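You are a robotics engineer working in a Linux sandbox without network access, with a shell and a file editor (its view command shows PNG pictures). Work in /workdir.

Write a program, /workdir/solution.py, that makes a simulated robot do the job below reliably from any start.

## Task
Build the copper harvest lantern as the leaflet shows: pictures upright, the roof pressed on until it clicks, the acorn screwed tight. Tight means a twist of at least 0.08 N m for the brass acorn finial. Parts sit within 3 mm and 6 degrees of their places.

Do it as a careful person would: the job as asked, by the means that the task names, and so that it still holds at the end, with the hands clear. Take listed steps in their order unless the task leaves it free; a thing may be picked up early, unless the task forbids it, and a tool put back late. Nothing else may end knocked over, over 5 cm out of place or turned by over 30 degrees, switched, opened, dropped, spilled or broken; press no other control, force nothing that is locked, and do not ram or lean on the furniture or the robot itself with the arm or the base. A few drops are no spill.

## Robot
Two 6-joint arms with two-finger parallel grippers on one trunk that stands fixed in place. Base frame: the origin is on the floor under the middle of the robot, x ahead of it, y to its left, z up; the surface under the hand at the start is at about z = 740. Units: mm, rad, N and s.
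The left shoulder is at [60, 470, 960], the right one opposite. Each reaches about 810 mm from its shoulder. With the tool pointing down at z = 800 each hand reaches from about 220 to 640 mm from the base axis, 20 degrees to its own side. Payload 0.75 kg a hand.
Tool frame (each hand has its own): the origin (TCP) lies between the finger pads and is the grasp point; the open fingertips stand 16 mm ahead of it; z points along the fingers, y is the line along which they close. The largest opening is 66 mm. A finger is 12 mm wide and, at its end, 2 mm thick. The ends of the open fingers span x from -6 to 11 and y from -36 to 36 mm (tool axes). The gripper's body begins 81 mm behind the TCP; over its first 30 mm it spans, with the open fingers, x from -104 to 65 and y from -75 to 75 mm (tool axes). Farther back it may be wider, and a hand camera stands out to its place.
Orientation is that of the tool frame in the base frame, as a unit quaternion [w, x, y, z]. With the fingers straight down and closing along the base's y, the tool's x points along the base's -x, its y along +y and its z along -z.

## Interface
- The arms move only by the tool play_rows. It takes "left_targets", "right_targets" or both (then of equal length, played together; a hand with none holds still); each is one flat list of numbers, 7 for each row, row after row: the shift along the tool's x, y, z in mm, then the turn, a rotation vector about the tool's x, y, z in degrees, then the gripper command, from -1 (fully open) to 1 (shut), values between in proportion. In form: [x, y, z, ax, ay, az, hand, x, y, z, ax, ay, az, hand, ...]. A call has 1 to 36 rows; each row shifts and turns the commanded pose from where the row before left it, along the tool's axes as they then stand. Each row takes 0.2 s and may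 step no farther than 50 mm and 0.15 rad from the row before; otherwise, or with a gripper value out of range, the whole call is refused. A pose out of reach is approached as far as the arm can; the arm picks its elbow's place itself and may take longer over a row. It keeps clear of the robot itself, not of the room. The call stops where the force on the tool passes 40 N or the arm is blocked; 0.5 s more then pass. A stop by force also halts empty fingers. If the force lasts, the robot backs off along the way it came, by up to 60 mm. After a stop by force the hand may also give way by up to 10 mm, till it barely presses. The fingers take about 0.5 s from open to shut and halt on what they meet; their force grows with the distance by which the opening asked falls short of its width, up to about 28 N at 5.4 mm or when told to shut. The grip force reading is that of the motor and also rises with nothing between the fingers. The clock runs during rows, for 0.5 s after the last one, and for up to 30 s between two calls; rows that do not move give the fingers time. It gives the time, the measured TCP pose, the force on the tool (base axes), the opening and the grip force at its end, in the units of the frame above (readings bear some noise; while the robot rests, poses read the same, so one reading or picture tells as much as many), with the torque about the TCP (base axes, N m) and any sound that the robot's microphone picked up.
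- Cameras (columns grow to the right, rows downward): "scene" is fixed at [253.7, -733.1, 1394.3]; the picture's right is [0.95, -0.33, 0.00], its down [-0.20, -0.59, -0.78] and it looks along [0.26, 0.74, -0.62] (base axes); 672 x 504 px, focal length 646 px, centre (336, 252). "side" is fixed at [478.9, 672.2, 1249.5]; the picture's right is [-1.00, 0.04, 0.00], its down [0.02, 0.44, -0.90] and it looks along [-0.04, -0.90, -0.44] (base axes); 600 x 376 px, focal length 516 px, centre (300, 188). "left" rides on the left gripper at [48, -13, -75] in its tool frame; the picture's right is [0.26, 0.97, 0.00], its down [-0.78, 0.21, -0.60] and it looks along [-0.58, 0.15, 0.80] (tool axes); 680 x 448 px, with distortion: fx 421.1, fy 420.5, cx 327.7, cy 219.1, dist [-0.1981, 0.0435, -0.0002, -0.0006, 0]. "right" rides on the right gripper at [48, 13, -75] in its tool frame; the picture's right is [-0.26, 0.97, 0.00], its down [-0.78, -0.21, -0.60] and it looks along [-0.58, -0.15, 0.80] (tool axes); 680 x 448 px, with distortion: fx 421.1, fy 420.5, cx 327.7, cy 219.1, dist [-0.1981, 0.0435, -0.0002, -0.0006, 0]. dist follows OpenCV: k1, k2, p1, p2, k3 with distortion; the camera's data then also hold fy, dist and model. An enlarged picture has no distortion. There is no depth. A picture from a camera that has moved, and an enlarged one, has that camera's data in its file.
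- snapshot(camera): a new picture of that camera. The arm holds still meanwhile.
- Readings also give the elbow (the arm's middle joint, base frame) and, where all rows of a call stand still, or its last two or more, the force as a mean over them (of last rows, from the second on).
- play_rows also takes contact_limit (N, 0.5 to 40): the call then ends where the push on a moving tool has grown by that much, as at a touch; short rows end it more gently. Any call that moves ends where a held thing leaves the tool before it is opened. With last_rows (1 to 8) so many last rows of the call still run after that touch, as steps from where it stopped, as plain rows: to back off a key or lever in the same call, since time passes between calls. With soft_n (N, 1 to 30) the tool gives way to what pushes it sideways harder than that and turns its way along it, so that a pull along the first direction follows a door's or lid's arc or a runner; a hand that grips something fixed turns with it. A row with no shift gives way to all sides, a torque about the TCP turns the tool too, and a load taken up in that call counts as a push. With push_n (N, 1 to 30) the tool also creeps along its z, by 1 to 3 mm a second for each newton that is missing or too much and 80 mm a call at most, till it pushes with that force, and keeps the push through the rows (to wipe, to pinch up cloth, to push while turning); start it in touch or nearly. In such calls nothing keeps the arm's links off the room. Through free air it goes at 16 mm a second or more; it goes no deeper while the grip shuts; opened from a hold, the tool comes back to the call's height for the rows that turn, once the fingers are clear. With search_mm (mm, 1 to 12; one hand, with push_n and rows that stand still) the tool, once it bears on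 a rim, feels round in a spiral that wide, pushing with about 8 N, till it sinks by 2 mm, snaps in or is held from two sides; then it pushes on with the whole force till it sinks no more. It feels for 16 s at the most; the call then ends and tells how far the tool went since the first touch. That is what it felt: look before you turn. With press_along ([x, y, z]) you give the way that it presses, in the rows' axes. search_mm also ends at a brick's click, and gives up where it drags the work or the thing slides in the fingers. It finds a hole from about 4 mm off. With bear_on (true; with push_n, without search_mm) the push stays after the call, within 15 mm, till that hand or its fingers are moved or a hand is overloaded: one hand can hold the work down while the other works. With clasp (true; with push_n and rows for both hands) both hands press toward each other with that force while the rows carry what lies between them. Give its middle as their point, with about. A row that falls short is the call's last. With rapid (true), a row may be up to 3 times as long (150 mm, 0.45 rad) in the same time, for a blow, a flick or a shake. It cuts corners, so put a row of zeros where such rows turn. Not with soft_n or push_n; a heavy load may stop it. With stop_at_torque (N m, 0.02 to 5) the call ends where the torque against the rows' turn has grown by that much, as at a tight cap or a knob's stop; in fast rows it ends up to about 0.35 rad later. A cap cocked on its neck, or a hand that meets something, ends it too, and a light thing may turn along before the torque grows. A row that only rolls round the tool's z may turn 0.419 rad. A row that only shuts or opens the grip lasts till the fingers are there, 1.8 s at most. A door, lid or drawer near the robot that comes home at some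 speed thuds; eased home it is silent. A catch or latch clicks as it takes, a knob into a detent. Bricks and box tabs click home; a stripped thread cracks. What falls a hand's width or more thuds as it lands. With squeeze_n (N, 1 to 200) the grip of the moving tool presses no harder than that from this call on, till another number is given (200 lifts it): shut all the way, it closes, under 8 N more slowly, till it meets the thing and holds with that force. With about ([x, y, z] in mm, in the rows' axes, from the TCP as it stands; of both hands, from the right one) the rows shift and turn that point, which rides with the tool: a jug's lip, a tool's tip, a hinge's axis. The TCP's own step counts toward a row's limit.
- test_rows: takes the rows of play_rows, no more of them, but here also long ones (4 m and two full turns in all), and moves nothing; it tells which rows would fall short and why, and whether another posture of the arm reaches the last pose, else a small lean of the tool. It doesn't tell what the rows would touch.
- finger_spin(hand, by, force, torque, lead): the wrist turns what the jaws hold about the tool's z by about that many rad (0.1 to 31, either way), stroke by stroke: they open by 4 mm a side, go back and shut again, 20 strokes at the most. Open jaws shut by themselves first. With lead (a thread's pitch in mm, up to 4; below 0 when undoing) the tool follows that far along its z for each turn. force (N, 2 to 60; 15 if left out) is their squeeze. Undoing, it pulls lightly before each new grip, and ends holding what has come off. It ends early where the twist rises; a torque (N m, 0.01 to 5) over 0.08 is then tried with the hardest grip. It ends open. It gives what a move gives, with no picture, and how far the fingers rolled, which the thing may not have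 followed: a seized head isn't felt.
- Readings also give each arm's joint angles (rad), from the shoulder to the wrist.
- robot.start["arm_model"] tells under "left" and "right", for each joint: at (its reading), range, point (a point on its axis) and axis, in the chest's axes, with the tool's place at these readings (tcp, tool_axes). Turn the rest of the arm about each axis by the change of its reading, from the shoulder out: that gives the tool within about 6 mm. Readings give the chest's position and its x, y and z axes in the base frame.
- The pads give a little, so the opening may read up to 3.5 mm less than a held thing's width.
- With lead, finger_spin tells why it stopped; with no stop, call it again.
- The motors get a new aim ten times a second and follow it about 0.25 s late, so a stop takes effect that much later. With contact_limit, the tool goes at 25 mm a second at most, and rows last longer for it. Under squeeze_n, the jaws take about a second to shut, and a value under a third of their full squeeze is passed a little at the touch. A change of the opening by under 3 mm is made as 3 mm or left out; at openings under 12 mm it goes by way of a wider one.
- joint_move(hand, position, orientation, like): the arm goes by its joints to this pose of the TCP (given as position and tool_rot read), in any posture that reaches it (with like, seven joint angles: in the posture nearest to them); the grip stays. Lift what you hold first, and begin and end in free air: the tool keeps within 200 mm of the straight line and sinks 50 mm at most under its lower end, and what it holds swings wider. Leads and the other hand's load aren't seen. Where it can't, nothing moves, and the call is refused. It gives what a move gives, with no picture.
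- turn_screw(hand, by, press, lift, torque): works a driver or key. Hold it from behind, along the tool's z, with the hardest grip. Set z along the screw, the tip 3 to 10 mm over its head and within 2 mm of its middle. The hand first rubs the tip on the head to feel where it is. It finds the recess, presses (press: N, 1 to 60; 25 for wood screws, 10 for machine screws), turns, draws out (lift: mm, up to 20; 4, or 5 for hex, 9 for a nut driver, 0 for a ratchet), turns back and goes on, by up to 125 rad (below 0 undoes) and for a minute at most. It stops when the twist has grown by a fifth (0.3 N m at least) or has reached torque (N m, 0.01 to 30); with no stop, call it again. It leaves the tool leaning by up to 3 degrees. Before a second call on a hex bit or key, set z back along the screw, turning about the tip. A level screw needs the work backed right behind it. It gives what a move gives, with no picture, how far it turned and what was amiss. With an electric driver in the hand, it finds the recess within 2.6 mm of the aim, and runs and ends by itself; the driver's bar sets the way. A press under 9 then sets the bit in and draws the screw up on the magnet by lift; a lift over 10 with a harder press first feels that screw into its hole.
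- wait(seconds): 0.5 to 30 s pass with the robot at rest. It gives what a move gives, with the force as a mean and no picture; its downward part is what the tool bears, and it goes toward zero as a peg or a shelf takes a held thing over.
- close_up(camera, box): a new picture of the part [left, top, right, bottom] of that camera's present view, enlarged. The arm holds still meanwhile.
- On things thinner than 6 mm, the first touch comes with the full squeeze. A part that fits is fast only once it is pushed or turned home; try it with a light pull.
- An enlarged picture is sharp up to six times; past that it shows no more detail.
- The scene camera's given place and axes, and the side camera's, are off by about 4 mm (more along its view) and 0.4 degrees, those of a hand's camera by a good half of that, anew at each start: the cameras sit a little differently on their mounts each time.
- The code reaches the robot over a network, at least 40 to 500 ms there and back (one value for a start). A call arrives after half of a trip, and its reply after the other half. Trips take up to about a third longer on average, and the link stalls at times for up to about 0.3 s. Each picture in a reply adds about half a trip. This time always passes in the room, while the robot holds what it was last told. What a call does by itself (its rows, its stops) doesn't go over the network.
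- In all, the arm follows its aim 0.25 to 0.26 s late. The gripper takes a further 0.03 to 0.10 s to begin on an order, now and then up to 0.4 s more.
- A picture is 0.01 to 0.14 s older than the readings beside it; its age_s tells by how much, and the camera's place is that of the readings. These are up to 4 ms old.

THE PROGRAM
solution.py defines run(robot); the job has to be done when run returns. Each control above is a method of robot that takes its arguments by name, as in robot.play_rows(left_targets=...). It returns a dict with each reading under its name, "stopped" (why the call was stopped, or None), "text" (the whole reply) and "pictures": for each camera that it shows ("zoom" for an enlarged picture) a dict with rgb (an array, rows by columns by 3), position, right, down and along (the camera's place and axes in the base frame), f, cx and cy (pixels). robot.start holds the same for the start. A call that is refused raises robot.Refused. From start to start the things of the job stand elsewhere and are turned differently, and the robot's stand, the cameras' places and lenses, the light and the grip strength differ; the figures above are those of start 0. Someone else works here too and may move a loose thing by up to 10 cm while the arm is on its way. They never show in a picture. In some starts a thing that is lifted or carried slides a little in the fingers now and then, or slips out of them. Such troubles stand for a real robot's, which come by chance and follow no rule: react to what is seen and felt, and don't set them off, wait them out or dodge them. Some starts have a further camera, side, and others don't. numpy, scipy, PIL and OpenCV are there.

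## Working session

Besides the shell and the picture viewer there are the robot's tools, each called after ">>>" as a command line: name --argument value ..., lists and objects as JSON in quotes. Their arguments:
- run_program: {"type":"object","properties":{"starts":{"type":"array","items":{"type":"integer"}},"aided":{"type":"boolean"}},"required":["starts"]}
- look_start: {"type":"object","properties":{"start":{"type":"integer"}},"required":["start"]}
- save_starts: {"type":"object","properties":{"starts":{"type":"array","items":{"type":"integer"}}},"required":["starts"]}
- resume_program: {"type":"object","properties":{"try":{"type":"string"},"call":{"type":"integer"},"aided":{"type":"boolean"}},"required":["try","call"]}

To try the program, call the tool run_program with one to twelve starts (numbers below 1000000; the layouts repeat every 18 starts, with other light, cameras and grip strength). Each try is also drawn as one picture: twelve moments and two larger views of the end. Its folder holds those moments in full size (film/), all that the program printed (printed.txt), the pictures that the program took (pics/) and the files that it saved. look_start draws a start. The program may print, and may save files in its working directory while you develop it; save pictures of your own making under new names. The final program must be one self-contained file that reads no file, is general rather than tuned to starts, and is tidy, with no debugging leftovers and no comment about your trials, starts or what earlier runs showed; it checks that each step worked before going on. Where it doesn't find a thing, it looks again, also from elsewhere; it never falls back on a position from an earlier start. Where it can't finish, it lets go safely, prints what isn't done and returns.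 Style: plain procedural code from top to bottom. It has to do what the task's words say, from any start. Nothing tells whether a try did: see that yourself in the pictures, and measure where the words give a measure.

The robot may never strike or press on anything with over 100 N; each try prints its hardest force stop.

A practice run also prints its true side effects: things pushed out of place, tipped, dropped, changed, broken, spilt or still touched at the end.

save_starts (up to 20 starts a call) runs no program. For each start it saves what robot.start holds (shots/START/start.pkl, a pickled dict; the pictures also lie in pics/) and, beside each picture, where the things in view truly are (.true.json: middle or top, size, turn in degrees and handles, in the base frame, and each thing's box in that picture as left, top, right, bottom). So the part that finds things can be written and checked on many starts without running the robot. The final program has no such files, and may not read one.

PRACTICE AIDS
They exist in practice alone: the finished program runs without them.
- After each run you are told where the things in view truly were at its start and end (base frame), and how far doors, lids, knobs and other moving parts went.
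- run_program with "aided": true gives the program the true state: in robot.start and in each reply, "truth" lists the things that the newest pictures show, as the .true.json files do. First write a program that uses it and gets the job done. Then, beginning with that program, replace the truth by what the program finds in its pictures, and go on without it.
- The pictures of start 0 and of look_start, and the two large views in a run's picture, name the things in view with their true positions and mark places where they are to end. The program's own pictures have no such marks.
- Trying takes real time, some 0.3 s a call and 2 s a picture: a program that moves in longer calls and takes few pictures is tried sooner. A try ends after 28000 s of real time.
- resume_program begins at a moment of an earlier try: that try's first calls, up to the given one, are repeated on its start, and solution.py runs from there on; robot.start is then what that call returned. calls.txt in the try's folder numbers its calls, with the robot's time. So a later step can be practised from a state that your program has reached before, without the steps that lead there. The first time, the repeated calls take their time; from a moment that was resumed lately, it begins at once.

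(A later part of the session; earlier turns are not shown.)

```bash
cd /workdir; cat src/40_vision.py
```

```text
# ---------------------------------------------------------------- pictures

VIEW_PLAY = ([0.4] * 3, [0.001] * 3)
ON_TABLE = ([8, 8, 0.3], [0.002, 0.002, 0.15])
GOOD, FAIR = 0.62, 0.5


def camera_pose(view, error=None):
    camera = view.camera
    error = camera.error.value if error is None else error
    if camera.name not in arms:
        return view.given @ motion(error)
    return tool_pose(camera, view.q, error) @ motion(error[12:]) @ camera.mount


def pixels(view, points):
    seen = (points - view.pose[:3, 3]) @ view.pose[:3, :3]
    return seen[..., :2] / np.maximum(seen[..., 2:], 1) * view.focal + view.centre


def in_picture(view, spots, border=4):
    return ((spots > border) & (spots < view.size - 1 - border)).all(-1)


def sample(image, spots):
    spots = np.atleast_3d(spots.astype(np.float32).T).T
    return cv2.remap(image, spots[..., 0], spots[..., 1], cv2.INTER_LINEAR, borderMode=cv2.BORDER_REPLICATE)


def table_colour(view, logs):
    """The colour of the table: what is bright and cool among the pixels where the table must be."""
    spots = pixels(view, np.array(list(product(range(230, 680, 8), range(-450, 550, 8), [TABLE]))))
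    seen = sample(logs, spots[in_picture(view, spots)])[0]
    seen = seen[seen.mean(1) > np.percentile(seen.mean(1), 92) - 0.45]
    warmth = seen[:, 0] - seen[:, 2]
    return np.median(seen[warmth <= np.percentile(warmth, 60)], axis=0)


def make_view(name, picture):
    """A picture without distortion, with its colours taken against the table's, and its camera."""
    camera = cameras[name]
    rgb = np.asarray(picture["rgb"], np.float32)
    view = Record(camera=camera, given=picture_pose(picture), play=unknown(*VIEW_PLAY), size=np.array(rgb.shape[1::-1]),
                  focal=np.array([picture["f"], picture.get("fy", picture["f"])]),
                  centre=np.array([picture["cx"], picture["cy"]]) - 0.5)
    if "dist" in picture:
        lens = np.array([[view.focal[0], 0, view.centre[0]], [0, view.focal[1], view.centre[1]], [0, 0, 1]])
        rgb = cv2.undistort(rgb, lens, np.array(picture["dist"], float))
    if name in arms:
        view.q = read_joints(camera, inverse(camera.offset) @ view.given @ inverse(camera.mount))
    view.pose = camera_pose(view)
    view.rgb = cv2.GaussianBlur(rgb, (0, 0), 0.8) + 12
    logs = np.log(view.rgb)
    if camera.table is None:
        camera.table, camera.wide = table_colour(view, logs), view
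    view.tint = cv2.transform(logs - camera.table, np.array([[1 / 3] * 3, [1, -1, 0], [0, 1, -1]]))
    view.warmth = view.tint[..., 1] + view.tint[..., 2]
    view.robot = ((view.tint[..., 0] < -0.7) & (view.warmth < 0.3)).astype(np.float32)
    blur = max(1.2, 1.8 * view.focal[0] / length(view.pose[:3, 3] - (420, 0, TABLE)))
    cooling = -blur * np.dstack(np.gradient(cv2.GaussianBlur(view.warmth * (1 - view.robot), (0, 0), blur))[::-1])
    view.cooling = (cooling / (length(cooling)[..., None] + 0.05)).astype(np.float32)
    return view


def snapshot(name):
    return make_view(name, robot.snapshot(camera=name)["pictures"][name])


def present_view(name):
    """A camera's whole field of view as it is placed now, without a picture."""
    wide = cameras[name].wide
    view = Record(camera=wide.camera, given=wide.given, q=arms[name].q if name in arms else None,
                  focal=wide.focal, centre=wide.centre, size=wide.size)
    view.pose = camera_pose(view)
    return view


def close_up(name, points, margin=25):
    """An enlarged picture that shows these points with a margin in mm."""
    view = present_view(name)
    spots = pixels(view, points)
    reach = margin * view.focal[0] / length(points.mean(0) - view.pose[:3, 3])
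    box = np.r_[np.clip(spots.min(0) - reach, 0, view.size - 60), np.clip(spots.max(0) + reach, 60, view.size)]
    box[2:] = np.maximum(box[2:], box[:2] + 60)
    return make_view(name, robot.close_up(camera=name, box=box.round().astype(int).tolist())["pictures"]["zoom"])


# ---------------------------------------------------------------- fitting shapes to edges

def hidden(solids, eye, points, beyond=-0.4):
    """Which lines of sight from the eye to the points, and so far beyond, pass through a solid."""
    rays, ends = unit(points - eye), length(points - eye) + beyond
    result = np.zeros(len(points), bool)
    for one in solids:
        centre = one.centre - eye
        near = np.nonzero(~result & (centre @ centre - (rays @ centre) ** 2 < one.radius ** 2))[0]
        if len(near):
            rate = rays[near] @ one.planes[:, :3].T + 1e-12
            meet = -(one.planes[:, :3] @ eye + one.planes[:, 3] + 0.05) / rate
            result[near] = (np.where(rate < 0, meet, 0).max(1)
                            < np.minimum(np.where(rate > 0, meet, np.inf).min(1), ends[near]))
    return result


def hidden_by(others, eye, points, beyond=-0.4):
    result = np.zeros(len(points), bool)
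    rays = unit(points - eye)
    for other in others:
        centre = middle(other) - eye
        near = np.nonzero(~result & (centre @ centre - (rays @ centre) ** 2 < other.shape.radius ** 2))[0]
        if len(near):
            back = inverse(other.pose)
            result[near] = hidden(other.shape.bulk, carry(back, eye), carry(back, points[near]), beyond)
    return result


def others_than(thing):
    return [other for other in things.values() if other.name != thing.name]


def outline(view, thing):
    """The thing's edge points that the view should show, with their normals in the picture."""
    edges, solids = thing.shape.edges, thing.shape.bulk
    eye = carry(inverse(thing.pose), view.pose[:3, 3])
    rays = unit(eye - edges.points)
    first, second = (rays * edges.first).sum(1), (rays * edges.second).sum(1)
    rim = (first > 0) != (second > 0)
    points = carry(thing.pose, edges.points)
    index = np.nonzero((rim | ((first > 0.1) & (second > 0.1) & edges.sharp))
                       & in_picture(view, pixels(view, points)))[0]
    index = index[::1 + len(index) // 900]
    outward = edges.first + edges.second
    index = index[~hidden(solids, eye, edges.points[index] + 0.1 * outward[index])]
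    index = index[~hidden_by(others_than(thing), view.pose[:3, 3], points[index])]
    rays, outward = rays[index], outward[index]
    across = np.cross(edges.along[index], rays)
    weight = edges.weight[index] * length(across)
    across = unit(np.where(edges.sharp[index, None], across * np.sign((across * outward).sum(1))[:, None],
                           outward - (outward * rays).sum(1)[:, None] * rays))
    outer = rim[index] & ~hidden(solids, eye, edges.points[index] + 1.5 * across, 2000)
    return Record(view=view, thing=thing, points=edges.points[index], outer=outer, weight=weight,
                  normals=unit((across @ thing.pose[:3, :3].T @ view.pose[:3, :3])[:, :2]),
                  scale=view.focal[0] / length(eye - thing.shape.centre))


def match(view, thing, reach):
    """Seeks each edge point along its normal, up to reach mm away; None if too little shows.

    From afar only the outer edges count, where the thing's warm colour gives way to a cooler one.
    """
    found = outline(view, thing)
    if len(found.points) < 8:
        return None
    spots, normals = pixels(view, carry(thing.pose, found.points)), found.normals
    found.weight = found.weight * (sample(view.robot, spots - normals * max(2, found.scale))[0] < 0.5)
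    span = int(np.ceil(max(2, reach * found.scale)))
    steps = np.arange(-span - 2, span + 3)
    lines = spots[:, None] + steps[:, None] * normals[:, None]
    sideways = normals[:, None, ::-1] * [-1.5, 1.5]
    colours = (sample(view.rgb, lines - sideways) + sample(view.rgb, lines) + sample(view.rgb, lines + sideways)) / 3
    rise = length(colours[:, 2:] - colours[:, :-2]) / 2 / colours.mean((1, 2))[:, None]
    if reach > 2.5:
        warmth = np.log(colours[..., 0] / colours[..., 2])
        cooling = (warmth[:, :-2] - warmth[:, 2:]) / 2
        rise = np.where(cooling > 0.012, np.minimum(rise, 6 * cooling), 0) * found.outer[:, None]
    peaks = (rise[:, 1:-1] >= rise[:, :-2]) & (rise[:, 1:-1] > rise[:, 2:])
    merit = peaks * np.sqrt(rise[:, 1:-1]) * np.exp(-(steps[2:-2] / span) ** 2)
    best = merit.argmax(1)
    before, top, after = (rise[np.arange(len(best)), best + k] for k in range(3))
    found.offsets = steps[2:-2][best] + np.clip((before - after) / np.minimum(2 * (before + after) - 4 * top, -1e-9), -0.5, 0.5)
    found.spots = spots + found.offsets[:, None] * normals
    found.strength = (merit.max(1) > 0) * np.clip((top - 0.02) / 0.05, 0, 1)
    found.reach = reach
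    return found


def loosen(thing, sigma=ON_TABLE, pivot=None):
    """Lets the next fit move the thing, by about sigma along and about the axes of the pivot."""
    thing.play = unknown(*sigma)
    thing.pivot = pose(middle(thing)) if pivot is None else pivot
    thing.prior = inverse(thing.pivot) @ thing.pose
    return thing


def adjust(matches, loose, calibrate=False):
    """One step of least squares on the loose things, the views and, if asked, the calibration."""
    views = list({id(m.view): m.view for m in matches}.values())
    unknowns = [item.play for item in loose + views] + [c.error for c in cameras.values() if calibrate]
    ends = np.cumsum([len(u.sigma) for u in unknowns])
    columns = {id(u): np.arange(end - len(u.sigma), end) for u, end in zip(unknowns, ends)}
    firmness = np.concatenate([1 / u.sigma ** 2 for u in unknowns])
    chains = {}
    for view in views:
        firmness[columns[id(view.play)]] /= 1 + np.sum((view.play.value / view.play.sigma) ** 2) / 30
        chains[id(view)] = chain = np.zeros((6, ends[-1]))
        chain[:, columns[id(view.play)]] = np.eye(6)
        if calibrate:
            error, here = view.camera.error, camera_pose(view)
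            chain[:, columns[id(error)]] = slopes(lambda e: between(here, camera_pose(view, e)), error.value)
    normal, pull = np.diag(firmness), firmness * np.concatenate([u.value for u in unknowns])
    for m in matches:
        view, thing = m.view, m.thing
        seen = carry(inverse(view.pose) @ thing.pose, m.points)
        miss = ((seen[:, :2] / seen[:, 2:] * view.focal + view.centre - m.spots) * m.normals).sum(1)
        gain = m.normals * view.focal / seen[:, 2:]
        gain = np.c_[gain, -(gain * seen[:, :2]).sum(1) / seen[:, 2]]
        rows, chain = -np.c_[gain, np.cross(seen, gain)], chains[id(view)]
        if any(thing is other for other in loose):
            to_pivot = inverse(thing.pivot) @ view.pose
            gain = gain @ to_pivot[:3, :3].T
            rows = np.c_[rows, gain, np.cross(carry(to_pivot, seen), gain)]
            chain = np.r_[chain, np.eye(ends[-1])[columns[id(thing.play)]]]
        noise = max(0.5, 0.25 * m.scale)
        weight = m.weight * m.strength / (1 + (miss / max(1.5 * noise, 0.4 * m.reach * m.scale)) ** 2) ** 2 / (8 * noise ** 2)
        normal += chain.T @ (rows.T @ (rows * weight[:, None])) @ chain
        pull += chain.T @ (rows.T @ (weight * miss))
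    step = np.linalg.solve(normal, pull)
    for u in unknowns:
        u.value = u.value - step[columns[id(u)]]
    for thing in loose:
        thing.pose = thing.pivot @ motion(thing.play.value) @ thing.prior
    for view in views:
        view.pose = camera_pose(view) @ motion(view.play.value)


def match_all(views, shown, reach):
    matches = (match(view, thing, reach) for view in views for thing in shown)
    return [m for m in matches if m is not None]


def fit(views, loose, fixed=(), reaches=(6, 4, 2.5, 1.5, 1.2)):
    """Moves the loose things onto the edges in the views; the fixed ones only steady the views."""
    for reach in reaches:
        matches = match_all(views, [*loose, *fixed], reach)
        for _ in range(2 if matches else 0):
            adjust(matches, loose)


def agreement(views, shown):
    """The share of the things' outer edges in sight that the pictures bear out."""
    hits, total = 0.0, 6.0
    for m in match_all(views, shown, 2.6):
        weight = m.weight * m.outer
        hits += (weight * np.minimum(2 * m.strength, 1))[np.abs(m.offsets) < max(1.0, 0.8 * m.scale)].sum()
        total += weight.sum()
    return hits / total


# ---------------------------------------------------------------- finding things

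CELL = 4.0
AREA_X, AREA_Y = np.arange(188, 740, CELL), np.arange(-460, 560, CELL)


def plane_map(view, image, z):
    """The image laid onto the level plane at this height, a pixel for each cell of the area."""
    cells = np.array([[0, CELL, AREA_X[0]], [CELL, 0, AREA_Y[0]], [0, 0, z]]) - np.outer(view.pose[:3, 3], [0, 0, 1])
    lens = np.array([[view.focal[0], 0, view.centre[0]], [0, view.focal[1], view.centre[1]], [0, 0, 1]])
    warp = lens @ view.pose[:3, :3].T @ cells
    laid = cv2.warpPerspective(image, warp, (len(AREA_Y), len(AREA_X)), flags=cv2.INTER_LINEAR | cv2.WARP_INVERSE_MAP)
    ahead = warp[2, 0] * np.arange(len(AREA_Y)) + warp[2, 1] * np.arange(len(AREA_X))[:, None] + warp[2, 2] > 30
    return laid * ahead[..., None]


def likeness(view, thing):
    """For each pixel, how far it speaks for the thing (-1 to 1), and whether it could show it."""
    def near(colour, spread):
        return np.exp(-0.5 * (((view.tint - np.float32(colour)) / np.float32(spread)) ** 2).sum(-1))
    own = near(thing.shape.colour, (0.4, 0.12, 0.17))
    share = own / (own + 3 * near((-0.15, 0, 0), (0.35, 0.05, 0.06)) + 0.06)
    free = 1 - view.robot
    for other in others_than(thing):
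        for one in other.shape.bulk:
            corners = pixels(view, carry(other.pose, np.array([edge[:2] for edge in one.edges]).reshape(-1, 3)))
            if in_picture(view, corners, -300).all():
                cv2.fillConvexPoly(free, cv2.convexHull(corners.round().astype(np.int32)), 0)
    return np.dstack([(2 * share - 1) * free, free]).astype(np.float32)


def likely_places(thing, views, count=7):
    """The poses on the table at which most of the thing's body would show its colour."""
    shape, images, levels, guesses = thing.shape, [likeness(view, thing) for view in views], {}, []
    body = shape.body[np.random.default_rng(0).choice(len(shape.body), 60)]
    body = np.r_[body, shape.skin[::max(1, len(shape.skin) // 40)]]
    for rest in shape.rests:
        round_one = shape.turns == 0 and rest[2, 2] > 0.9
        for yaw in np.radians([0] if round_one else np.arange(0, 360 / max(shape.turns, 1), 10)):
            score = 0
            for x, y, z in carry(spin(z=yaw) @ rest, body):
                z = 6 * round(z / 6)
                if z not in levels:
                    both = sum(plane_map(view, image, TABLE + z) for view, image in zip(views, images))
                    levels[z] = np.pad(both[..., 0] / (both[..., 1] + 0.2 + 0.15 * len(views)), 30, constant_values=-1)
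                i, j = 30 + round(x / CELL), 30 + round(y / CELL)
                score = score + levels[z][i:i + len(AREA_X), j:j + len(AREA_Y)]
            for i, j in np.argwhere((score == ndimage.maximum_filter(score, 7)) & (score > -0.2 * len(body)) & (score != 0)):
                guesses.append((score[i, j], on_table(AREA_X[i], AREA_Y[j], yaw) @ rest))
    places = []
    for _, place in sorted(guesses, key=lambda guess: -guess[0])[:400]:
        if not any(alike(shape, place, other, 14, 0.45) for other in places):
            places.append(place)
    return places[:count]


def gap_between(shape, a, b):
    """By how many mm and rad two poses of a shape differ, leaving its symmetry aside."""
    distance = length(carry(a, shape.centre) - carry(b, shape.centre))
    if shape.turns == 0:
        return distance, np.arccos(np.clip(a[:3, 2] @ b[:3, 2], -1, 1))
    return distance, min(length(between(a @ spin(z=yaw), b)[3:]) for yaw in (0, np.pi)[:shape.turns])


def alike(shape, a, b, distance, angle):
    gap = gap_between(shape, a, b)
    return gap[0] < distance and gap[1] < angle


def best_views(thing, views, count=3):
    """The views that show the most of the thing, in the most detail."""
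    def merit(view):
        points = carry(thing.pose, thing.shape.skin[::1 + len(thing.shape.skin) // 40])
        spots, eye = pixels(view, points), view.pose[:3, 3]
        clear = in_picture(view, spots) & (sample(view.robot, spots)[0] < 0.5) & ~hidden_by(others_than(thing), eye, points)
        return clear.mean() ** 2 * view.focal[0] / length(middle(thing) - eye)
    return sorted(views, key=merit, reverse=True)[:count]


def outer_edges(view, thing, most=150):
    """An even sample of the thing's outer edge points in the room, and their normals in the view."""
    found = outline(view, thing)
    chance = found.weight * found.outer
    keep = np.random.default_rng(0).random(len(chance)) < chance * most / max(most, chance.sum())
    return carry(thing.pose, found.points[keep]), found.normals[keep]


def nudge(thing, views, step):
    """Shifts and turns a thing on the table to where its warm colour ends along its outline."""
    centre, shifts = middle(thing), step * np.array(list(product(range(-4, 5), range(-4, 5), [0])))
    upright_round = thing.shape.turns == 0 and thing.pose[2, 2] > 0.9
    yaws = np.zeros(1) if upright_round else np.arange(-4, 5) * min(0.13, step / thing.shape.radius * 1.5)
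    scores = np.zeros((len(yaws), len(shifts))) - 0.001 * length(shifts) - 0.01 * np.abs(yaws)[:, None]
    for view in views:
        points, normals = outer_edges(view, thing)
        for k, yaw in enumerate(yaws if len(points) > 4 else []):
            moved = carry(spin(z=yaw), points - centre) + centre + shifts[:, None]
            scores[k] += (sample(view.cooling, pixels(view, moved)) * normals).sum((1, 2))
    k, i = np.unravel_index(scores.argmax(), scores.shape)
    thing.pose = pose(centre + shifts[i]) @ spin(z=yaws[k]) @ pose(-centre) @ thing.pose


def try_places(thing, places, views, sigma=ON_TABLE, pivot=None, reaches=(4, 3, 2, 1.5)):
    """Fits the thing from each of these poses; gives the best agreement and its pose."""
    results = [(0.0, thing.pose)]
    for place in places:
        trial = new_thing(thing.name, thing.kind, place)
        copies = [Record(**{**vars(view), "play": Record(value=view.play.value, sigma=2 * view.play.sigma)})
                  for view in best_views(trial, views)]
        for step in (3.5, 1.5) if pivot is None else ():
            nudge(trial, copies, step)
        fit(copies, [loosen(trial, sigma, pivot)], reaches=reaches)
        if distance_to(others_than(trial), carry(trial.pose, trial.shape.skin)) > -5:
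            results.append((agreement(copies, [trial]), trial.pose))
    return max(results, key=lambda result: result[0])


def find(name, kind, views, least=FAIR):
    """Seeks a thing all over the table and notes it if it is there."""
    thing = new_thing(name, kind, np.eye(4))
    quality, thing.pose = try_places(thing, likely_places(thing, views), views)
    if quality > least:
        things[name] = thing
    return quality > least
```

```bash
cd /workdir; cat src/50_clearance.py src/60_survey.py
```

```text
# ---------------------------------------------------------------- keeping clear

PLATFORM_FRONT, PLATFORM_TOP, LEAFLET_FOOT = 187.0, 838.0, 685.0
RAISED = np.array([0, -0.3, 1.75, 0, 1.7, 0])
PACE, CLEAR = 42, 22.0


def hull_points(sections, spacing):
    """Points on the skin of a body, given its cross-sections as z, x from, x to, y from, y to."""
    points = []
    for a, b in zip(np.array(sections, float), np.array(sections[1:], float)):
        for t in np.linspace(0, 1, int(abs(b[0] - a[0]) / spacing) + 2):
            z, *box = a + (b - a) * t
            xs, ys = (np.linspace(low, high, int((high - low) / spacing) + 2) for low, high in (box[:2], box[2:]))
            points += [(x, y, z) for x in xs for y in ys if t in (0, 1) or x in xs[[0, -1]] or y in ys[[0, -1]]]
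    return np.array(points)


FINGER = hull_points([(16, -3, 9, 0, 3), (0, -7, 14, 0, 8), (-24, -14, 20, 1, 15),
                      (-48, -28, 28, 4, 26), (-75, -30, 30, 4, 29)], 7)
HAND_BODY = np.vstack([hull_points([(-75, -30, 30, -78, 78), (-105, -30, 30, -78, 78)], 11),
                       hull_points([(-70, 40, 64, -25, 25), (-100, 30, 64, -25, 25)], 11),
                       hull_points([(-90, -104, -45, -28, 28), (-140, -104, -30, -28, 28)], 14),
                       hull_points([(-105, -35, 45, -45, 45), (-240, -40, 40, -45, 45)], 22)])
HAND_BALLS = np.array([(0, 0, -160, 50), (0, 45, -90, 42), (0, -45, -90, 42), (-75, 0, -112, 45), (50, 0, -84, 28)])


def hand_points(opening):
    finger = FINGER + (0, opening / 2, 0)
    return np.vstack([finger, finger * (1, -1, 1), HAND_BODY])


def arm_balls(arm, q, opening=WIDEST):
    """Balls that cover the arm: their centres and radii."""
    elbow, wrist, _ = links(arm, q)
    chain = [arm.shoulder - (0, 0, 120), arm.shoulder, elbow, wrist]
    hand = np.vstack([HAND_BALLS] + [(2, side * (opening / 2 + out), z, radius) for side in SIGNS
                                     for out, z, radius in ((3, 5, 12), (8, -20, 19), (15, -50, 28))])
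    centres = [np.linspace(a, b, 7) for a, b in zip(chain, chain[1:])] + [carry(tool_pose(arm, q), hand[:, :3])]
    return np.vstack(centres), np.r_[[42] * 21, hand[:, 3]]


def blocked(balls, eye, points):
    """Which lines of sight from the eye to the points pass through one of the balls."""
    centres, radii = balls[0] - eye, balls[1]
    along = np.clip(unit(points - eye) @ centres.T, 0, length(points - eye)[:, None])
    return (length(unit(points - eye)[:, None] * along[..., None] - centres) < radii).any(1)


def distance_to(others, points):
    """The least distance of the points from these things, up to AURA."""
    least = AURA
    for other in others:
        shape = other.shape
        near = points[length(points - middle(other)) < shape.radius + least]
        cells = np.rint((carry(inverse(other.pose), near) - shape.corner) / VOXEL).astype(int)
        cells = cells[((cells >= 0) & (cells < shape.field.shape)).all(1)]
        least = shape.field[tuple(cells.T)].min(initial=least)
    return least


def distance_to_furniture(points):
    """The least distance of the points from the robot's platform and from the leaning leaflet."""
    x, _, z = points.T
    return min(np.maximum(x - PLATFORM_FRONT, z - PLATFORM_TOP).min(), (LEAFLET_FOOT + 0.45 * (z - TABLE) - x).min())


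def standing():
    return [thing for thing in things.values() if thing.where != "hand"]


def hand_clearance(tool, opening, others):
    points = carry(tool, hand_points(opening))
    return min(distance_to(others, points), distance_to_furniture(points), points[:, 2].min() - TABLE + 4)


def arm_gap(arm, q, other_q):
    (ours, our_radii), (theirs, their_radii) = arm_balls(arm, q, arm.asked), arm_balls(arm.other, other_q, arm.other.asked)
    return (length(ours[:, None] - theirs) - our_radii[:, None] - their_radii).min()


def clearance(arm, q):
    """How far the arm, with what it holds, keeps from everything in this posture."""
    tool = tool_pose(arm, q)
    others = [thing for thing in things.values() if thing is not arm.load]
    least = min(hand_clearance(tool, max(arm.asked, arm.opening), others), arm_gap(arm, q, arm.other.q))
    if arm.load is not None:
        points = carry(tool @ arm.load.held, arm.load.shape.skin)
        least = min(least, distance_to(others, points), distance_to_furniture(points), points[:, 2].min() - TABLE)
    return least


def raised(q, share):
    """The posture with the arm drawn up by a share of the way, and the wrist following."""
    step = share * (RAISED - q) * (0, 1, 1, 0, 0, 0)
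    step[4] = -step.sum()
    return np.clip(q + step, LOWEST, HIGHEST)


def route(arm, goal):
    """Joint readings along a clear way to the goal, or None."""
    start, chance = arm.q, np.random.default_rng(0)
    ends = [(tool_pose(arm, q)[:3, 3], min(CLEAR, clearance(arm, q) - 1.5)) for q in (start, goal)]

    def clear(a, b):
        for q in swing(arm, a, b, 22):
            place = tool_pose(arm, q)[:3, 3]
            if clearance(arm, q) < min([CLEAR] + [room + 0.12 * length(place - end) for end, room in ends]):
                return False
        return True

    halfway = (start + goal) / 2
    ways = [[]] + [[raised(halfway, share)] for share in (0.25, 0.5)]
    ways += [[raised(start, a), raised(goal, b)] for a, b in ((0.15, 0.15), (0.4, 0.15), (0.15, 0.4), (0.5, 0.5), (1, 1))]
    ways += [[np.clip(raised(q, chance.random()) + chance.normal(0, 0.2, 6), LOWEST, HIGHEST) for q in (start, goal)]
             for _ in range(40)]
    for way in ways:
        legs = list(zip([start] + way, way + [goal]))
        if all(clear(a, b) for a, b in legs):
            return [q for a, b in legs for q in swing(arm, a, b, PACE)]
    return None


def travel(arm, goal):
    """Takes the arm to a posture by a clear way, after moving the other arm off if need be."""
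    if arm.adrift:
        regain_aim(arm)
    path = route(arm, goal) if arm_gap(arm, goal, arm.other.q) > 15 else None
    if path is None and not at_rest(arm.other) and arm.other.load is None:
        go_to_rest(arm.other)
        path = route(arm, goal)
    if path is None:
        raise Trouble(f"the {arm.name} arm finds no clear way")
    expect_free(follow(arm, path))


def expect_free(reply):
    if reply["stopped"]:
        raise Trouble(f"a move was stopped: {reply['stopped']}")


def at_rest(arm):
    return np.abs(arm.q - arm.rest).max() < 0.1


def go_to_rest(arm):
    if not at_rest(arm):
        path = route(arm, arm.rest)
        if path is None:
            raise Trouble(f"the {arm.name} arm finds no clear way back")
        expect_free(follow(arm, path))


def choose_rest(arm):
    """The posture, out of the way, in which the arm hides the least from the fixed cameras."""
    area = np.array(list(product(range(230, 660, 60), range(-350, 480, 60), (TABLE, TABLE + 130))))
    choices = [np.r_[turn, lean, fold, 0, 1.7, 0] for turn in (-1.0, -1.5, -0.5) for lean, fold in ((-0.3, 1.75), (-0.9, 1.9))]
    return min(choices, key=lambda q: sum((3 if name == "scene" else 1) * blocked(arm_balls(arm, q), camera.eye, area).sum()
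                                          for name, camera in cameras.items() if name not in arms))


# ---------------------------------------------------------------- survey and calibration

SURVEY = np.array([[1.38, 1.0, 0.53, -1.1, 2.01, -1.78], [1.1, -0.56, 2.29, -0.71, 0.83, -1.06],
                   [0.05, -0.13, 2.26, 1.01, 1.28, -0.33], [0.09, 0.71, 1.11, 1.01, 2.09, -0.07],
                   [1.29, 0.8, 0.7, -0.3, 1.61, 1.77], [0.06, 0.69, 1.04, 0.88, 1.43, 2.45]])
PARTS = ("frame", "roof", "candle", "ring", "acorn")
IN_SLOT = ([6, 0.6, 0.4], [0.05, 0.004, 0.015])


def fixed_cameras():
    return [name for name in cameras if name not in arms]


def line_up(view):
    """Turns and shifts the view of an uncalibrated camera onto the things known so far."""
    points, normals = (np.vstack(parts) for parts in zip(*[outer_edges(view, thing) for thing in things.values()]))
    if len(points) < 40:
        return False
    spots, trials = pixels(view, points) - view.centre, []
    span, roll_span = (27, 3) if view.camera.name in arms else (8, 0)
    shifts = 3 * np.array(list(product(range(-span, span + 1), repeat=2)))
    for roll in np.radians(3 * np.arange(-roll_span, roll_span + 1)):
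        seen = sample(view.cooling, shifts[:, None] + spots @ spin(z=roll)[:2, :2] + view.centre)
        score = (seen * normals).sum((1, 2))
        across, down = shifts[score.argmax()] / view.focal
        trials.append((score.max(), between(np.eye(4), spin(z=roll) @ spin(down, -across))))
    view.play = unknown([12] * 3, [0.1] * 3)
    view.play.value = max(trials, key=lambda trial: trial[0])[1]
    view.pose = camera_pose(view) @ motion(view.play.value)
    fit([view], [], list(things.values()), (12, 8, 5, 3, 3))
    return agreement([view], things.values()) > 0.45


def loosen_resting(thing):
    if thing.where == "holder":
        return loosen(thing, IN_SLOT, thing.pose)
    return loosen(thing)


def find_panes(views):
    """Tells which slot of the holder has which kind of pane, and how each pane stands in it."""
    slots = {f"slot {k}": things["holder"].pose @ shift(0, y, SLOT_FLOOR) for k, y in enumerate(SLOTS)}
    things.update({name: new_thing(name, "narrow", place, "holder") for name, place in slots.items()})
    trials = [{kind: try_places(new_thing(name, kind, place), [place], views, IN_SLOT, place) for kind in PANE_HALF}
              for name, place in slots.items()]
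    trials.sort(key=lambda trial: trial["narrow"][0] - trial["wide"][0])
    for name in slots:
        del things[name]
    for trial, (kind, order) in zip(trials, product(PANE_HALF, ("first", "second"))):
        name = f"{order} {kind} pane"
        things[name] = new_thing(name, kind, trial[kind][1], "holder")


def calibrate(views, reaches):
    loose = [loosen_resting(thing) for thing in things.values()]
    for reach in reaches:
        matches = match_all(views, loose, reach)
        for _ in range(2):
            adjust(matches, loose, calibrate=True)


def find_holder(views):
    """Finds the holder together with its panes."""
    if find("holder", "loaded holder", views, 0.45):
        things["holder"] = new_thing("holder", "holder", things["holder"].pose)
        find_panes(views)


def first_calibration(views):
    """Lines each view up with the large things, which show best, and calibrates roughly on them."""
    lined_up = []
    for view in views:
        if things and not line_up(view):
            continue
        if view.camera.name not in arms and len(things) < 2:
            for name, kind, least in (("frame", "frame", 0.7), ("holder", "loaded holder", 0.52), ("roof", "roof", 0.8)):
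                if name not in things:
                    find(name, kind, [view], least)
        if things:
            lined_up.append(view)
    loose = [loosen(thing) for thing in things.values()]
    for slack in (20, 10, 4, 2, 1) if things else ():
        matches = match_all(lined_up, loose, 3)
        for view in lined_up:
            view.play.sigma = slack * np.hstack(VIEW_PLAY)
        for _ in range(2):
            adjust(matches, loose, calibrate=True)


def settle_survey(views):
    first_calibration(views)
    for view in views:
        view.play, view.pose = unknown(*VIEW_PLAY), camera_pose(view)
    calibrate(views, (8, 5, 3))
    things.pop("holder", None)
    find_holder(views)
    for kind in PARTS:
        if kind not in things or agreement(best_views(things[kind], views), [things[kind]]) < GOOD:
            things.pop(kind, None)
            find(kind, kind, views)
    calibrate(views, (2.5, 1.5, 1.2))
    return views


def survey():
    """Looks at the table from many sides, finds the things and calibrates the arms on them."""
    for arm in arms.values():
        arm.rest = choose_rest(arm)
        high = np.r_[arm.q[0], RAISED[1:]]
        expect_free(follow(arm, swing(arm, arm.q, high, PACE) + swing(arm, high, arm.rest, PACE)))
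        regain_aim(arm)
    views = [snapshot(name) for name in fixed_cameras()]
    for arm in arms.values():
        for q in SURVEY:
            expect_free(follow(arm, swing(arm, arm.q, q, PACE)))
            views.append(snapshot(arm.name))
        expect_free(follow(arm, swing(arm, arm.q, arm.rest, PACE)))
    return settle_survey(views)
```

```bash
cd /workdir; cat src/70_plans.py src/80_handling.py; cat dev/pl2.py dev/pl.py dev/x_frame.py
```

```text
# ---------------------------------------------------------------- planning a move

PAD_MIDDLE, FINGERTIP = 2.5, 16.0
TILTS = np.radians([0, 10, -10, 20, -20, 30, -30, 40, -40, 48, -48, 58, -58])
ROUND = np.radians(np.arange(0, 360, 15))
QUARTERS = np.radians([0, 90, 180, 270])
LEAST_ROOM = 3.0


def grip_pose(point, yaw, tilt, ahead=0.0, across=PAD_MIDDLE):
    """The tool pose, tilted about its closing line, that has this point between its pads."""
    return pose(point) @ spin(z=yaw) @ spin(y=np.pi + tilt) @ shift(-across, 0, -ahead)


def low_grip(point, yaw, tilt, floor, across=PAD_MIDDLE):
    """The grip on this point that reaches as far past it as a floor at this height allows."""
    past = (point[2] - floor - 6 * abs(np.sin(tilt))) / np.cos(tilt)
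    return grip_pose(point, yaw, tilt, FINGERTIP - np.clip(past, 2, 16), across)


def is_upright(place):
    return place[2, 2] > 0.9


def grips(thing):
    """The ways to take a thing as it lies now: the tool's pose in its axes, the width, and a cost."""
    kind, found = thing.kind, []
    if not is_upright(thing.pose):
        point = carry(thing.pose, (0, 0, 12.0 if kind == "acorn" else 50.0))
        along = np.arctan2(thing.pose[1, 2], thing.pose[0, 2])
        for yaw, tilt in product(ROUND, TILTS):
            tool = low_grip(point, along + yaw, tilt, TABLE + 1.5)
            width = 2 * np.abs(carry(inverse(tool) @ thing.pose, thing.shape.skin)[:, 1]).max()
            if width < 55:
                found.append((inverse(thing.pose) @ tool, width, 8 * abs(np.sin(yaw))))
    elif kind in PANE_HALF:
        found = [(grip_pose((x, 0, PANE_HEIGHT - 10), yaw, tilt), 3.6, abs(x) / 12 + 6 * tilt ** 2)
                 for x, yaw, tilt in product((0, -14, 14), (0, np.pi), TILTS[:7])]
    elif kind == "candle":
        found = [(grip_pose((0, 0, 60), yaw, tilt), 40, 0) for yaw, tilt in product(ROUND, TILTS)]
    elif kind == "ring":
        found = [(low_grip((0, 0, 5.8), yaw, tilt, 1.0), 56.6, 0) for yaw, tilt in product(ROUND, TILTS)]
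    elif kind == "acorn":
        found = [(low_grip((0, 0, 12), yaw, tilt, 2.5, 0), 26.5, 0) for yaw, tilt in product(ROUND, TILTS)]
    elif kind == "roof":
        found = [(low_grip((0, 0, 47), yaw, tilt, 35.5), 35.2, 0) for yaw, tilt in product(QUARTERS, TILTS)]
    elif kind == "frame":
        found = [(grip_pose((48 * a, 36 * b, 90), yaw, tilt), 14, 0)
                 for a, b, yaw, tilt in product(SIGNS, SIGNS, QUARTERS, TILTS[:9])]
    return [Record(pose=grip, width=width, opening=min(WIDEST, width + 20),
                   cost=cost + 4 * (1 + (thing.pose @ grip)[2, 2])) for grip, width, cost in found]


def way_room(tools, opening, others):
    """The least clearance of the hand on the straight ways through these poses."""
    least = AURA
    for a, b in zip(tools, tools[1:]):
        step = between(a, b)
        for t in np.linspace(0, 1, int(length(step[:3]) / 14) + 2):
            least = min(least, hand_clearance(a @ motion(step * t), opening, others))
            if least < LEAST_ROOM:
                return least
    return least


def room_cost(room):
    return np.inf if room < LEAST_ROOM else 12 / room


def pose_above(arm, tool, height):
    """A pose this high over the tool's, drawn toward the shoulder, square to the jaws, if need be."""
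    back = unit(np.cross(tool[:3, 1], (0, 0, 1)))
    back *= np.sign(back @ (arm.shoulder - tool[:3, 3]))
    poses = np.array([pose((0, 0, height) + back * way) @ tool for way in (0, 25, 50, 80)])
    costs = strain(joints_for(arm, poses)) + 0.5 * np.arange(4)
    return poses[costs.argmin()], costs.min()


def plan_move(thing, goals, entry, costs=0.0, hands=None):
    """The best hand and grip to bring a thing to one of these poses, coming down so far; or None.

    The plan holds the tool's poses over and at the thing, and over and at the goal.
    """
    goals, others, options = np.array(goals), others_than(thing), []
    height = PANE_HEIGHT + 12 if thing.where == "holder" else 70
    for arm, grip in product(hands or arms.values(), grips(thing)):
        take = thing.pose @ grip.pose
        cost = grip.cost + strain(joints_for(arm, np.array([take, shift(z=20) @ take]))).max()
        if np.isfinite(cost):
            above, more = pose_above(arm, take, height)
            puts = goals @ grip.pose
            totals = (cost + more + costs + strain(joints_for(arm, puts))
                      + strain(joints_for(arm, shift(z=entry) @ puts)) + 4 * (1 + puts[:, 2, 2]))
            plan = Record(thing=thing, arm=arm, grip=grip, take=take, above=above, room=None)
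            options += [(totals[k], plan, k) for k in np.argsort(totals)[:40] if totals[k] < np.inf and puts[k, 2, 2] < -0.4]
    best = Record(cost=np.inf)
    for cost, plan, k in sorted(options, key=lambda option: option[0])[:1500]:
        if cost + 2 * room_cost(20) > best.cost:
            break
        if plan.room is None:
            plan.room = way_room([plan.take, shift(z=20) @ plan.take, plan.above], plan.grip.opening, others)
        if cost + room_cost(plan.room) < best.cost:
            put = goals[k] @ plan.grip.pose
            room = way_room([put, shift(z=entry) @ put], min(WIDEST, plan.grip.width + 8), others)
            cost += room_cost(plan.room) + room_cost(room)
            if cost < best.cost:
                best = Record(**vars(plan), cost=cost, goal=goals[k], choice=k, entry=entry)
    return best if np.isfinite(best.cost) else None


def plan_drag(handle, shifts, others):
    """The best hand and grip to slide a thing along the table by each of these shifts in turn."""
    best = Record(cost=np.inf)
    for arm, grip in product(arms.values(), grips(handle)):
        take = handle.pose @ grip.pose
        tools = [pose(step) @ take for step in np.r_[[(0, 0, 0)], shifts]]
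        (above, first), (leave, last) = pose_above(arm, take, 60), pose_above(arm, tools[-1], 60)
        cost = grip.cost + first + last + strain(joints_for(arm, np.array(tools))).max()
        if cost < best.cost and all(line(arm, a, b, 40) for a, b in zip(tools, tools[1:])):
            cost += room_cost(way_room([take, above], grip.opening, others_than(handle)))
            cost += room_cost(way_room(tools + [leave], grip.opening, others))
            if cost < best.cost:
                best = Record(thing=handle, arm=arm, grip=grip, take=take, above=above, leave=leave, cost=cost)
    return best if np.isfinite(best.cost) else None


# ---------------------------------------------------------------- planning the use of the table

SPOTS = np.stack(np.meshgrid(np.arange(200.0, 700, 10), np.arange(-450.0, 560, 10), indexing="ij"), -1)


def footprint(thing):
    return thinned(carry(thing.pose, thing.shape.skin)[:, :2], 8)


def footprint_gaps(thing, points):
    """For each spot, how near these points would be to a thing that is slid there."""
    local = (points - SPOTS[:, :, None]) @ thing.pose[:2, :2]
    return length(np.maximum(np.abs(local) - thing.shape.high[:2], 0)).min(-1)


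def upright_strain(arm, height, farther=0.0):
    """For each spot, the strain of a hand that points down at this height, a bit farther out."""
    away = unit(SPOTS - arm.shoulder[:2])
    tools = np.zeros((*SPOTS.shape[:2], 4, 4))
    tools[..., :2, 0], tools[..., :2, 1] = -away, away[..., ::-1] * (-1, 1)
    tools[..., :2, 3], tools[..., 2, 2:], tools[..., 3, 3] = SPOTS + farther * away, (-1, TABLE + height), 1
    return strain(joints_for(arm, tools))


def plan_way(thing, spot_costs, fixed, movable):
    """The best spot to slide a thing to, by at most two straight legs.

    Gives the cost, the legs' ends and those movable things that are in the way.
    """
    start, reach = thing.pose[:2, 3], np.abs(thing.pose[0, :2]) @ thing.shape.high[:2]
    furniture = np.minimum(SPOTS[..., 0] - PLATFORM_FRONT, LEAFLET_FOOT - SPOTS[..., 0]) - reach
    gaps = np.dstack([np.min([furniture] + [footprint_gaps(thing, footprint(other)) for other in fixed], axis=0)]
                     + [footprint_gaps(thing, footprint(other)) for other in movable])

    def gaps_at(points):
        cells = np.clip(np.rint((points - SPOTS[0, 0]) / 10).astype(int), 0, np.array(SPOTS.shape[:2]) - 1)
        return gaps[cells[..., 0], cells[..., 1]]

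    order = np.argsort(spot_costs, axis=None)[:600:2]
    ends, turns = SPOTS.reshape(-1, 2)[order], np.r_[[start], SPOTS[::4, ::4].reshape(-1, 2)]
    least = np.clip(gaps_at(start) - 4, 1, 16)
    first = (gaps_at(np.linspace(start, turns, 40)) < least).any(0)
    turns, first = turns[~first[:, 0]], first[~first[:, 0]]
    touched = first[:, None] | (gaps_at(np.linspace(turns[:, None], ends[None], 40)) < least).any(0)
    costs = (spot_costs.ravel()[order] + (length(turns - start)[:, None] + length(turns[:, None] - ends)) / 150
             + 0.3 * (length(turns - start) > 0)[:, None] + 4 * touched[..., 1:].sum(-1))
    costs[touched[..., 0]] = np.inf
    if not np.isfinite(costs).any():
        return np.inf, [], []
    i, k = np.unravel_index(costs.argmin(), costs.shape)
    return costs[i, k], [turns[i], ends[k]], [other for other, hit in zip(movable, touched[i, k, 1:]) if hit]


def loose_things():
    return [thing for thing in things.values() if thing.where == "table" and thing.kind not in ("frame", "holder")]


def work_spot_costs():
    """For each spot, how awkward it would be to build the lantern there."""
    frame, holder = things["frame"], things["holder"]
    hand = min(arms.values(), key=lambda arm: length(arm.shoulder - middle(holder)))
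    costs = upright_strain(hand, POST_TOP + PANE_HEIGHT, 40)
    costs += np.maximum(0, length(SPOTS - hand.other.shoulder[:2]) - 540) / 40 + np.maximum(0, 285 - SPOTS[..., 0]) / 15
    for other in loose_things() + [holder]:
        costs += np.maximum(0, 70 - footprint_gaps(frame, footprint(other))) / (12 if other is holder else 25)
    return costs


def handy_places(thing, keep_free=()):
    """Free poses on the table from which a hand, pointing down, can take a thing to the lantern."""
    frame = things["frame"]
    cell = tuple(np.rint((frame.pose[:2, 3] - SPOTS[0, 0]) / 10).astype(int))
    costs = np.min([upright_strain(arm, 90) + min(6, upright_strain(arm, 205)[cell]) for arm in arms.values()], axis=0)
    costs += np.maximum(0, 300 - SPOTS[..., 0]) / 10 + length(SPOTS - middle(thing)[:2]) / 250
    crowd = [(footprint(other), 120 if other.shape.high[2] > 60 else 60) for other in others_than(thing)]
    for points, wanted in crowd + [(points, 120) for points in keep_free]:
        gap = length(points - SPOTS[:, :, None]).min(-1) - max(thing.shape.high[:2]) * 1.2
        costs += np.where(gap < 12, np.inf, np.maximum(0, wanted - 20 - gap) / 20)
    spots, costs = SPOTS[::3, ::3].reshape(-1, 2), costs[::3, ::3].ravel()
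    best = [k for k in np.argsort(costs)[:40] if costs[k] < np.inf]
    return [on_table(*spots[k], yaw) for k in best for yaw in ROUND], np.repeat(costs[best], len(ROUND))


# ---------------------------------------------------------------- taking and setting down

IN_HAND = ([3, 0.7, 3], [0.01, 0.06, 0.01])


def pick_up(plan):
    """Looks at the thing from close by, grips it and lifts it."""
    arm, thing, grip = plan.arm, plan.thing, plan.grip
    if arm.asked < WIDEST:
        set_jaws(arm, WIDEST)
    travel(arm, joints_for(arm, plan.above))
    before, view = thing.pose, snapshot(arm.name)
    fit([view], [loosen_resting(thing)], reaches=(6, 4, 2.5, 1.5, 1.2))
    print("   look", thing.name, between(before, thing.pose), agreement([view], [thing]))
    take = pose(middle(thing) - carry(before, thing.shape.centre)) @ plan.take
    if thing.shape.turns or not is_upright(thing.pose):
        take = thing.pose @ grip.pose
    arm.asked = grip.opening
    expect_free(slide(arm, shift(z=20) @ take))
    settle(arm, shift(z=20) @ take, 1.2)
    expect_free(slide(arm, take, 7))
    settle(arm, take, 0.8)
    print("   take miss", between(take, tool_pose(arm)))
    set_jaws(arm, 0)
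    pause()
    print("   width", arm.opening, between(take, tool_pose(arm)))
    if not grip.width - 6 < arm.opening < grip.width + 3 or arm.opening < 0.5:
        raise Trouble(f"the {thing.name} is not between the fingers")
    miss = inverse(tool_pose(arm)) @ take
    thing.held, thing.where, arm.load = shift(miss[0, 3], 0, miss[2, 3]) @ inverse(take) @ thing.pose, "hand", thing
    expect_free(slide(arm, shift(z=20) @ take, 7))
    expect_free(slide(arm, pose(take[:3, 3] - plan.take[:3, 3]) @ plan.above))


def let_go(arm, opening, where):
    thing, arm.load = arm.load, None
    thing.where = where
    set_jaws(arm, opening)


def watch_postures(arm, points):
    """Postures from which the hand's camera has these points in view, the best first."""
    centre, tools, costs = points.mean(0), [], []
    for bearing, height, distance, roll in product(np.radians(np.arange(0, 360, 15)), np.radians([12, 25, 40]),
                                                   (230, 290, 370, 470), np.radians([0, 45, -45, 90, -90, 180])):
        camera = pose(centre) @ spin(z=bearing) @ spin(x=-np.pi / 2 - height) @ spin(z=np.pi + roll) @ shift(z=-distance)
        tools.append(camera @ inverse(arm.mount))
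        costs.append(distance / 80 + height)
    postures = joints_for(arm, np.array(tools))
    costs = costs + strain(postures) + 0.3 * np.abs(postures - arm.q).max(1)
    return [(costs[k], postures[k]) for k in np.argsort(costs) if costs[k] < np.inf]


def choose_watch(arm, points, busy):
    """A posture to watch these points from, while the other arm takes the busy postures."""
    balls, best = arm_balls(arm.other, busy[0], arm.other.opening), (np.inf, None)
    centre = points.mean(0)
    around = [thing for thing in standing() if length(middle(thing)[:2] - centre[:2]) > 70]
    for cost, q in watch_postures(arm, points):
        if cost > best[0]:
            break
        tool = tool_pose(arm, q)
        eye = (tool @ arm.mount)[:3, 3]
        if min(arm_gap(arm, q, other_q) for other_q in busy) > 30 and hand_clearance(tool, WIDEST, things.values()) > 25:
            cost += 8 * (blocked(balls, eye, points) | hidden_by(around, eye, points)).mean()
            best = min(best, (cost, q), key=lambda choice: choice[0])
    return best[1]


def views_of(points, names):
    """Enlarged pictures of these points from those of the cameras that can see them."""
    views = []
    for name in names:
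        view = present_view(name)
        seen = in_picture(view, pixels(view, points))
        for arm in arms.values():
            if arm.name != name:
                seen &= ~blocked(arm_balls(arm, arm.q, arm.opening), view.pose[:3, 3], points)
        if seen.mean() > 0.3:
            views.append(close_up(name, points))
    return views


from pl import *
def pic(st,extra):
    im=np.full((330,560,3),255,np.uint8); px=lambda p:(int(280-p[1]*.5),int(330-(p[0]-150)*.5))
    for t in things.values():
        for p in footprint(t): cv2.circle(im,px(p),2,{'frame':(200,0,0),'roof':(255,140,0),'holder':(0,160,0),'candle':(0,0,200),'ring':(200,0,200),'acorn':(180,180,0)}.get(t.kind,(0,0,0)),-1)
    f=things['frame']; pts=[f.pose[:2,3]]+extra
    for a,b in zip(pts,pts[1:]): cv2.line(im,px(a),px(b),(0,0,0),1)
    cv2.polylines(im,[np.array([px(pts[-1]+f.pose[:2,:2]@[i*62,j*50]) for i,j in((1,1),(1,-1),(-1,-1),(-1,1))])],True,(200,0,0),1)
    cv2.putText(im,str(st),(5,25),0,.8,(0,0,0),2); cv2.rectangle(im,(0,0),(559,329),(0,0,0),1); return im
ims=[]
for st in range(18):
    load(st); t0=time.time(); f=things['frame']; C=work_spot_costs()
    cost,way,block=plan_way(f,C,[things['holder']],loose_things())
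    p=plan_drag(f,[np.r_[w-f.pose[:2,3],0] for w in way],[t for t in others_than(f) if t not in block] if 0 else [t for t in others_than(f) if not any(t is b for b in block)])
    cell=tuple(np.rint((f.pose[:2,3]-SPOTS[0,0])/10).astype(int))
    print(st,'stay %.1f cost %.1f'%(C[cell],cost),np.array(way).round().tolist(),[b.name for b in block],p and (p.arm.name,tilt(p.take),round(p.cost,1)),round(time.time()-t0,1))
    ims.append(pic(st,way))
montage(ims,3)
from rp import *
def load(st):
    meet_robot(Record(start=pickle.load(open(f'/workdir/shots/{st}/start.pkl','rb'))))
    T,E=pickle.load(open(f'/tmp/lay{st}.pkl','rb'))
    for n,(k,p,w) in T.items(): things[n]=new_thing(n,k,p,w)
    for n,e in E.items(): cameras[n].error.value=e
    for a in arms.values(): a.rest=choose_rest(a); a.q=a.rest.copy()
def tilt(T): return round(np.degrees(np.arccos(np.clip(-T[2,2],-1,1))))
if __name__=='__main__':
  for st in range(18):
    load(st); t0=time.time(); out=[]
    for n,t in things.items():
        if n=='holder': continue
        p=plan_move(t,[t.pose],20); out.append(f"{n.split()[-2 if ' ' in n else 0][:3]}:"+(f"{p.arm.name[0]}{tilt(p.take)}/{p.cost:.0f}" if p else 'NONE'))
    print(st,things['frame'].pose[:2,3].round(),*out,[a.rest[:2] for a in arms.values()],round(time.time()-t0,1))
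def run(r):
    meet_robot(r); survey()
    for k in range(4):
        f=things['frame']; home=f.pose
        plan=plan_move(f,[f.pose],40); arm=plan.arm
        if k>=2:
            plan.grip.pose=shift(z=-22)@plan.grip.pose; plan.take=f.pose@plan.grip.pose
        print(arm.name,plan.cost,plan.grip.pose[:3,3],plan.grip.pose[:3,1])
        try:
            pick_up(plan)
            print('force',pause(1)['text'].split('\n')[4+9*(arm.name=='right')], robot.wait(seconds=.5)[arm.name+'_grip_force'])
            def meas():
                views=views_of(carry(f.pose,f.shape.skin[::40]),[arm.name]+fixed_cameras()); b=f.pose
                fit(views,[loosen(f,([4]*3,[.1]*3),tool_pose(arm))],reaches=(14,10,7,5,3,2,1.2))
                print('in hand',between(b,f.pose)*[1,1,1,57,57,57],np.array([agreement([v],[f]) for v in views]))
                f.held=inverse(tool_pose(arm))@f.pose
            meas()
            for d in (30,-30,0): expect_free(slide(arm,shift(y=d)@plan.above,40))
            meas()
            slide(arm,shift(z=10)@plan.take); slide(arm,shift(z=-2)@plan.take,5)
            let_go(arm,34,'table'); f.pose=home; slide(arm,plan.above)
        except Trouble as e:
            print('TROUBLE',e); arm.load=None; set_jaws(arm,66); slide(arm,shift(z=40)@tool_pose(arm)); del things['frame']
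            go_to_rest(arm); print(find('frame','frame',[snapshot(n) for n in fixed_cameras()]))
    go_to_rest(arm)
```

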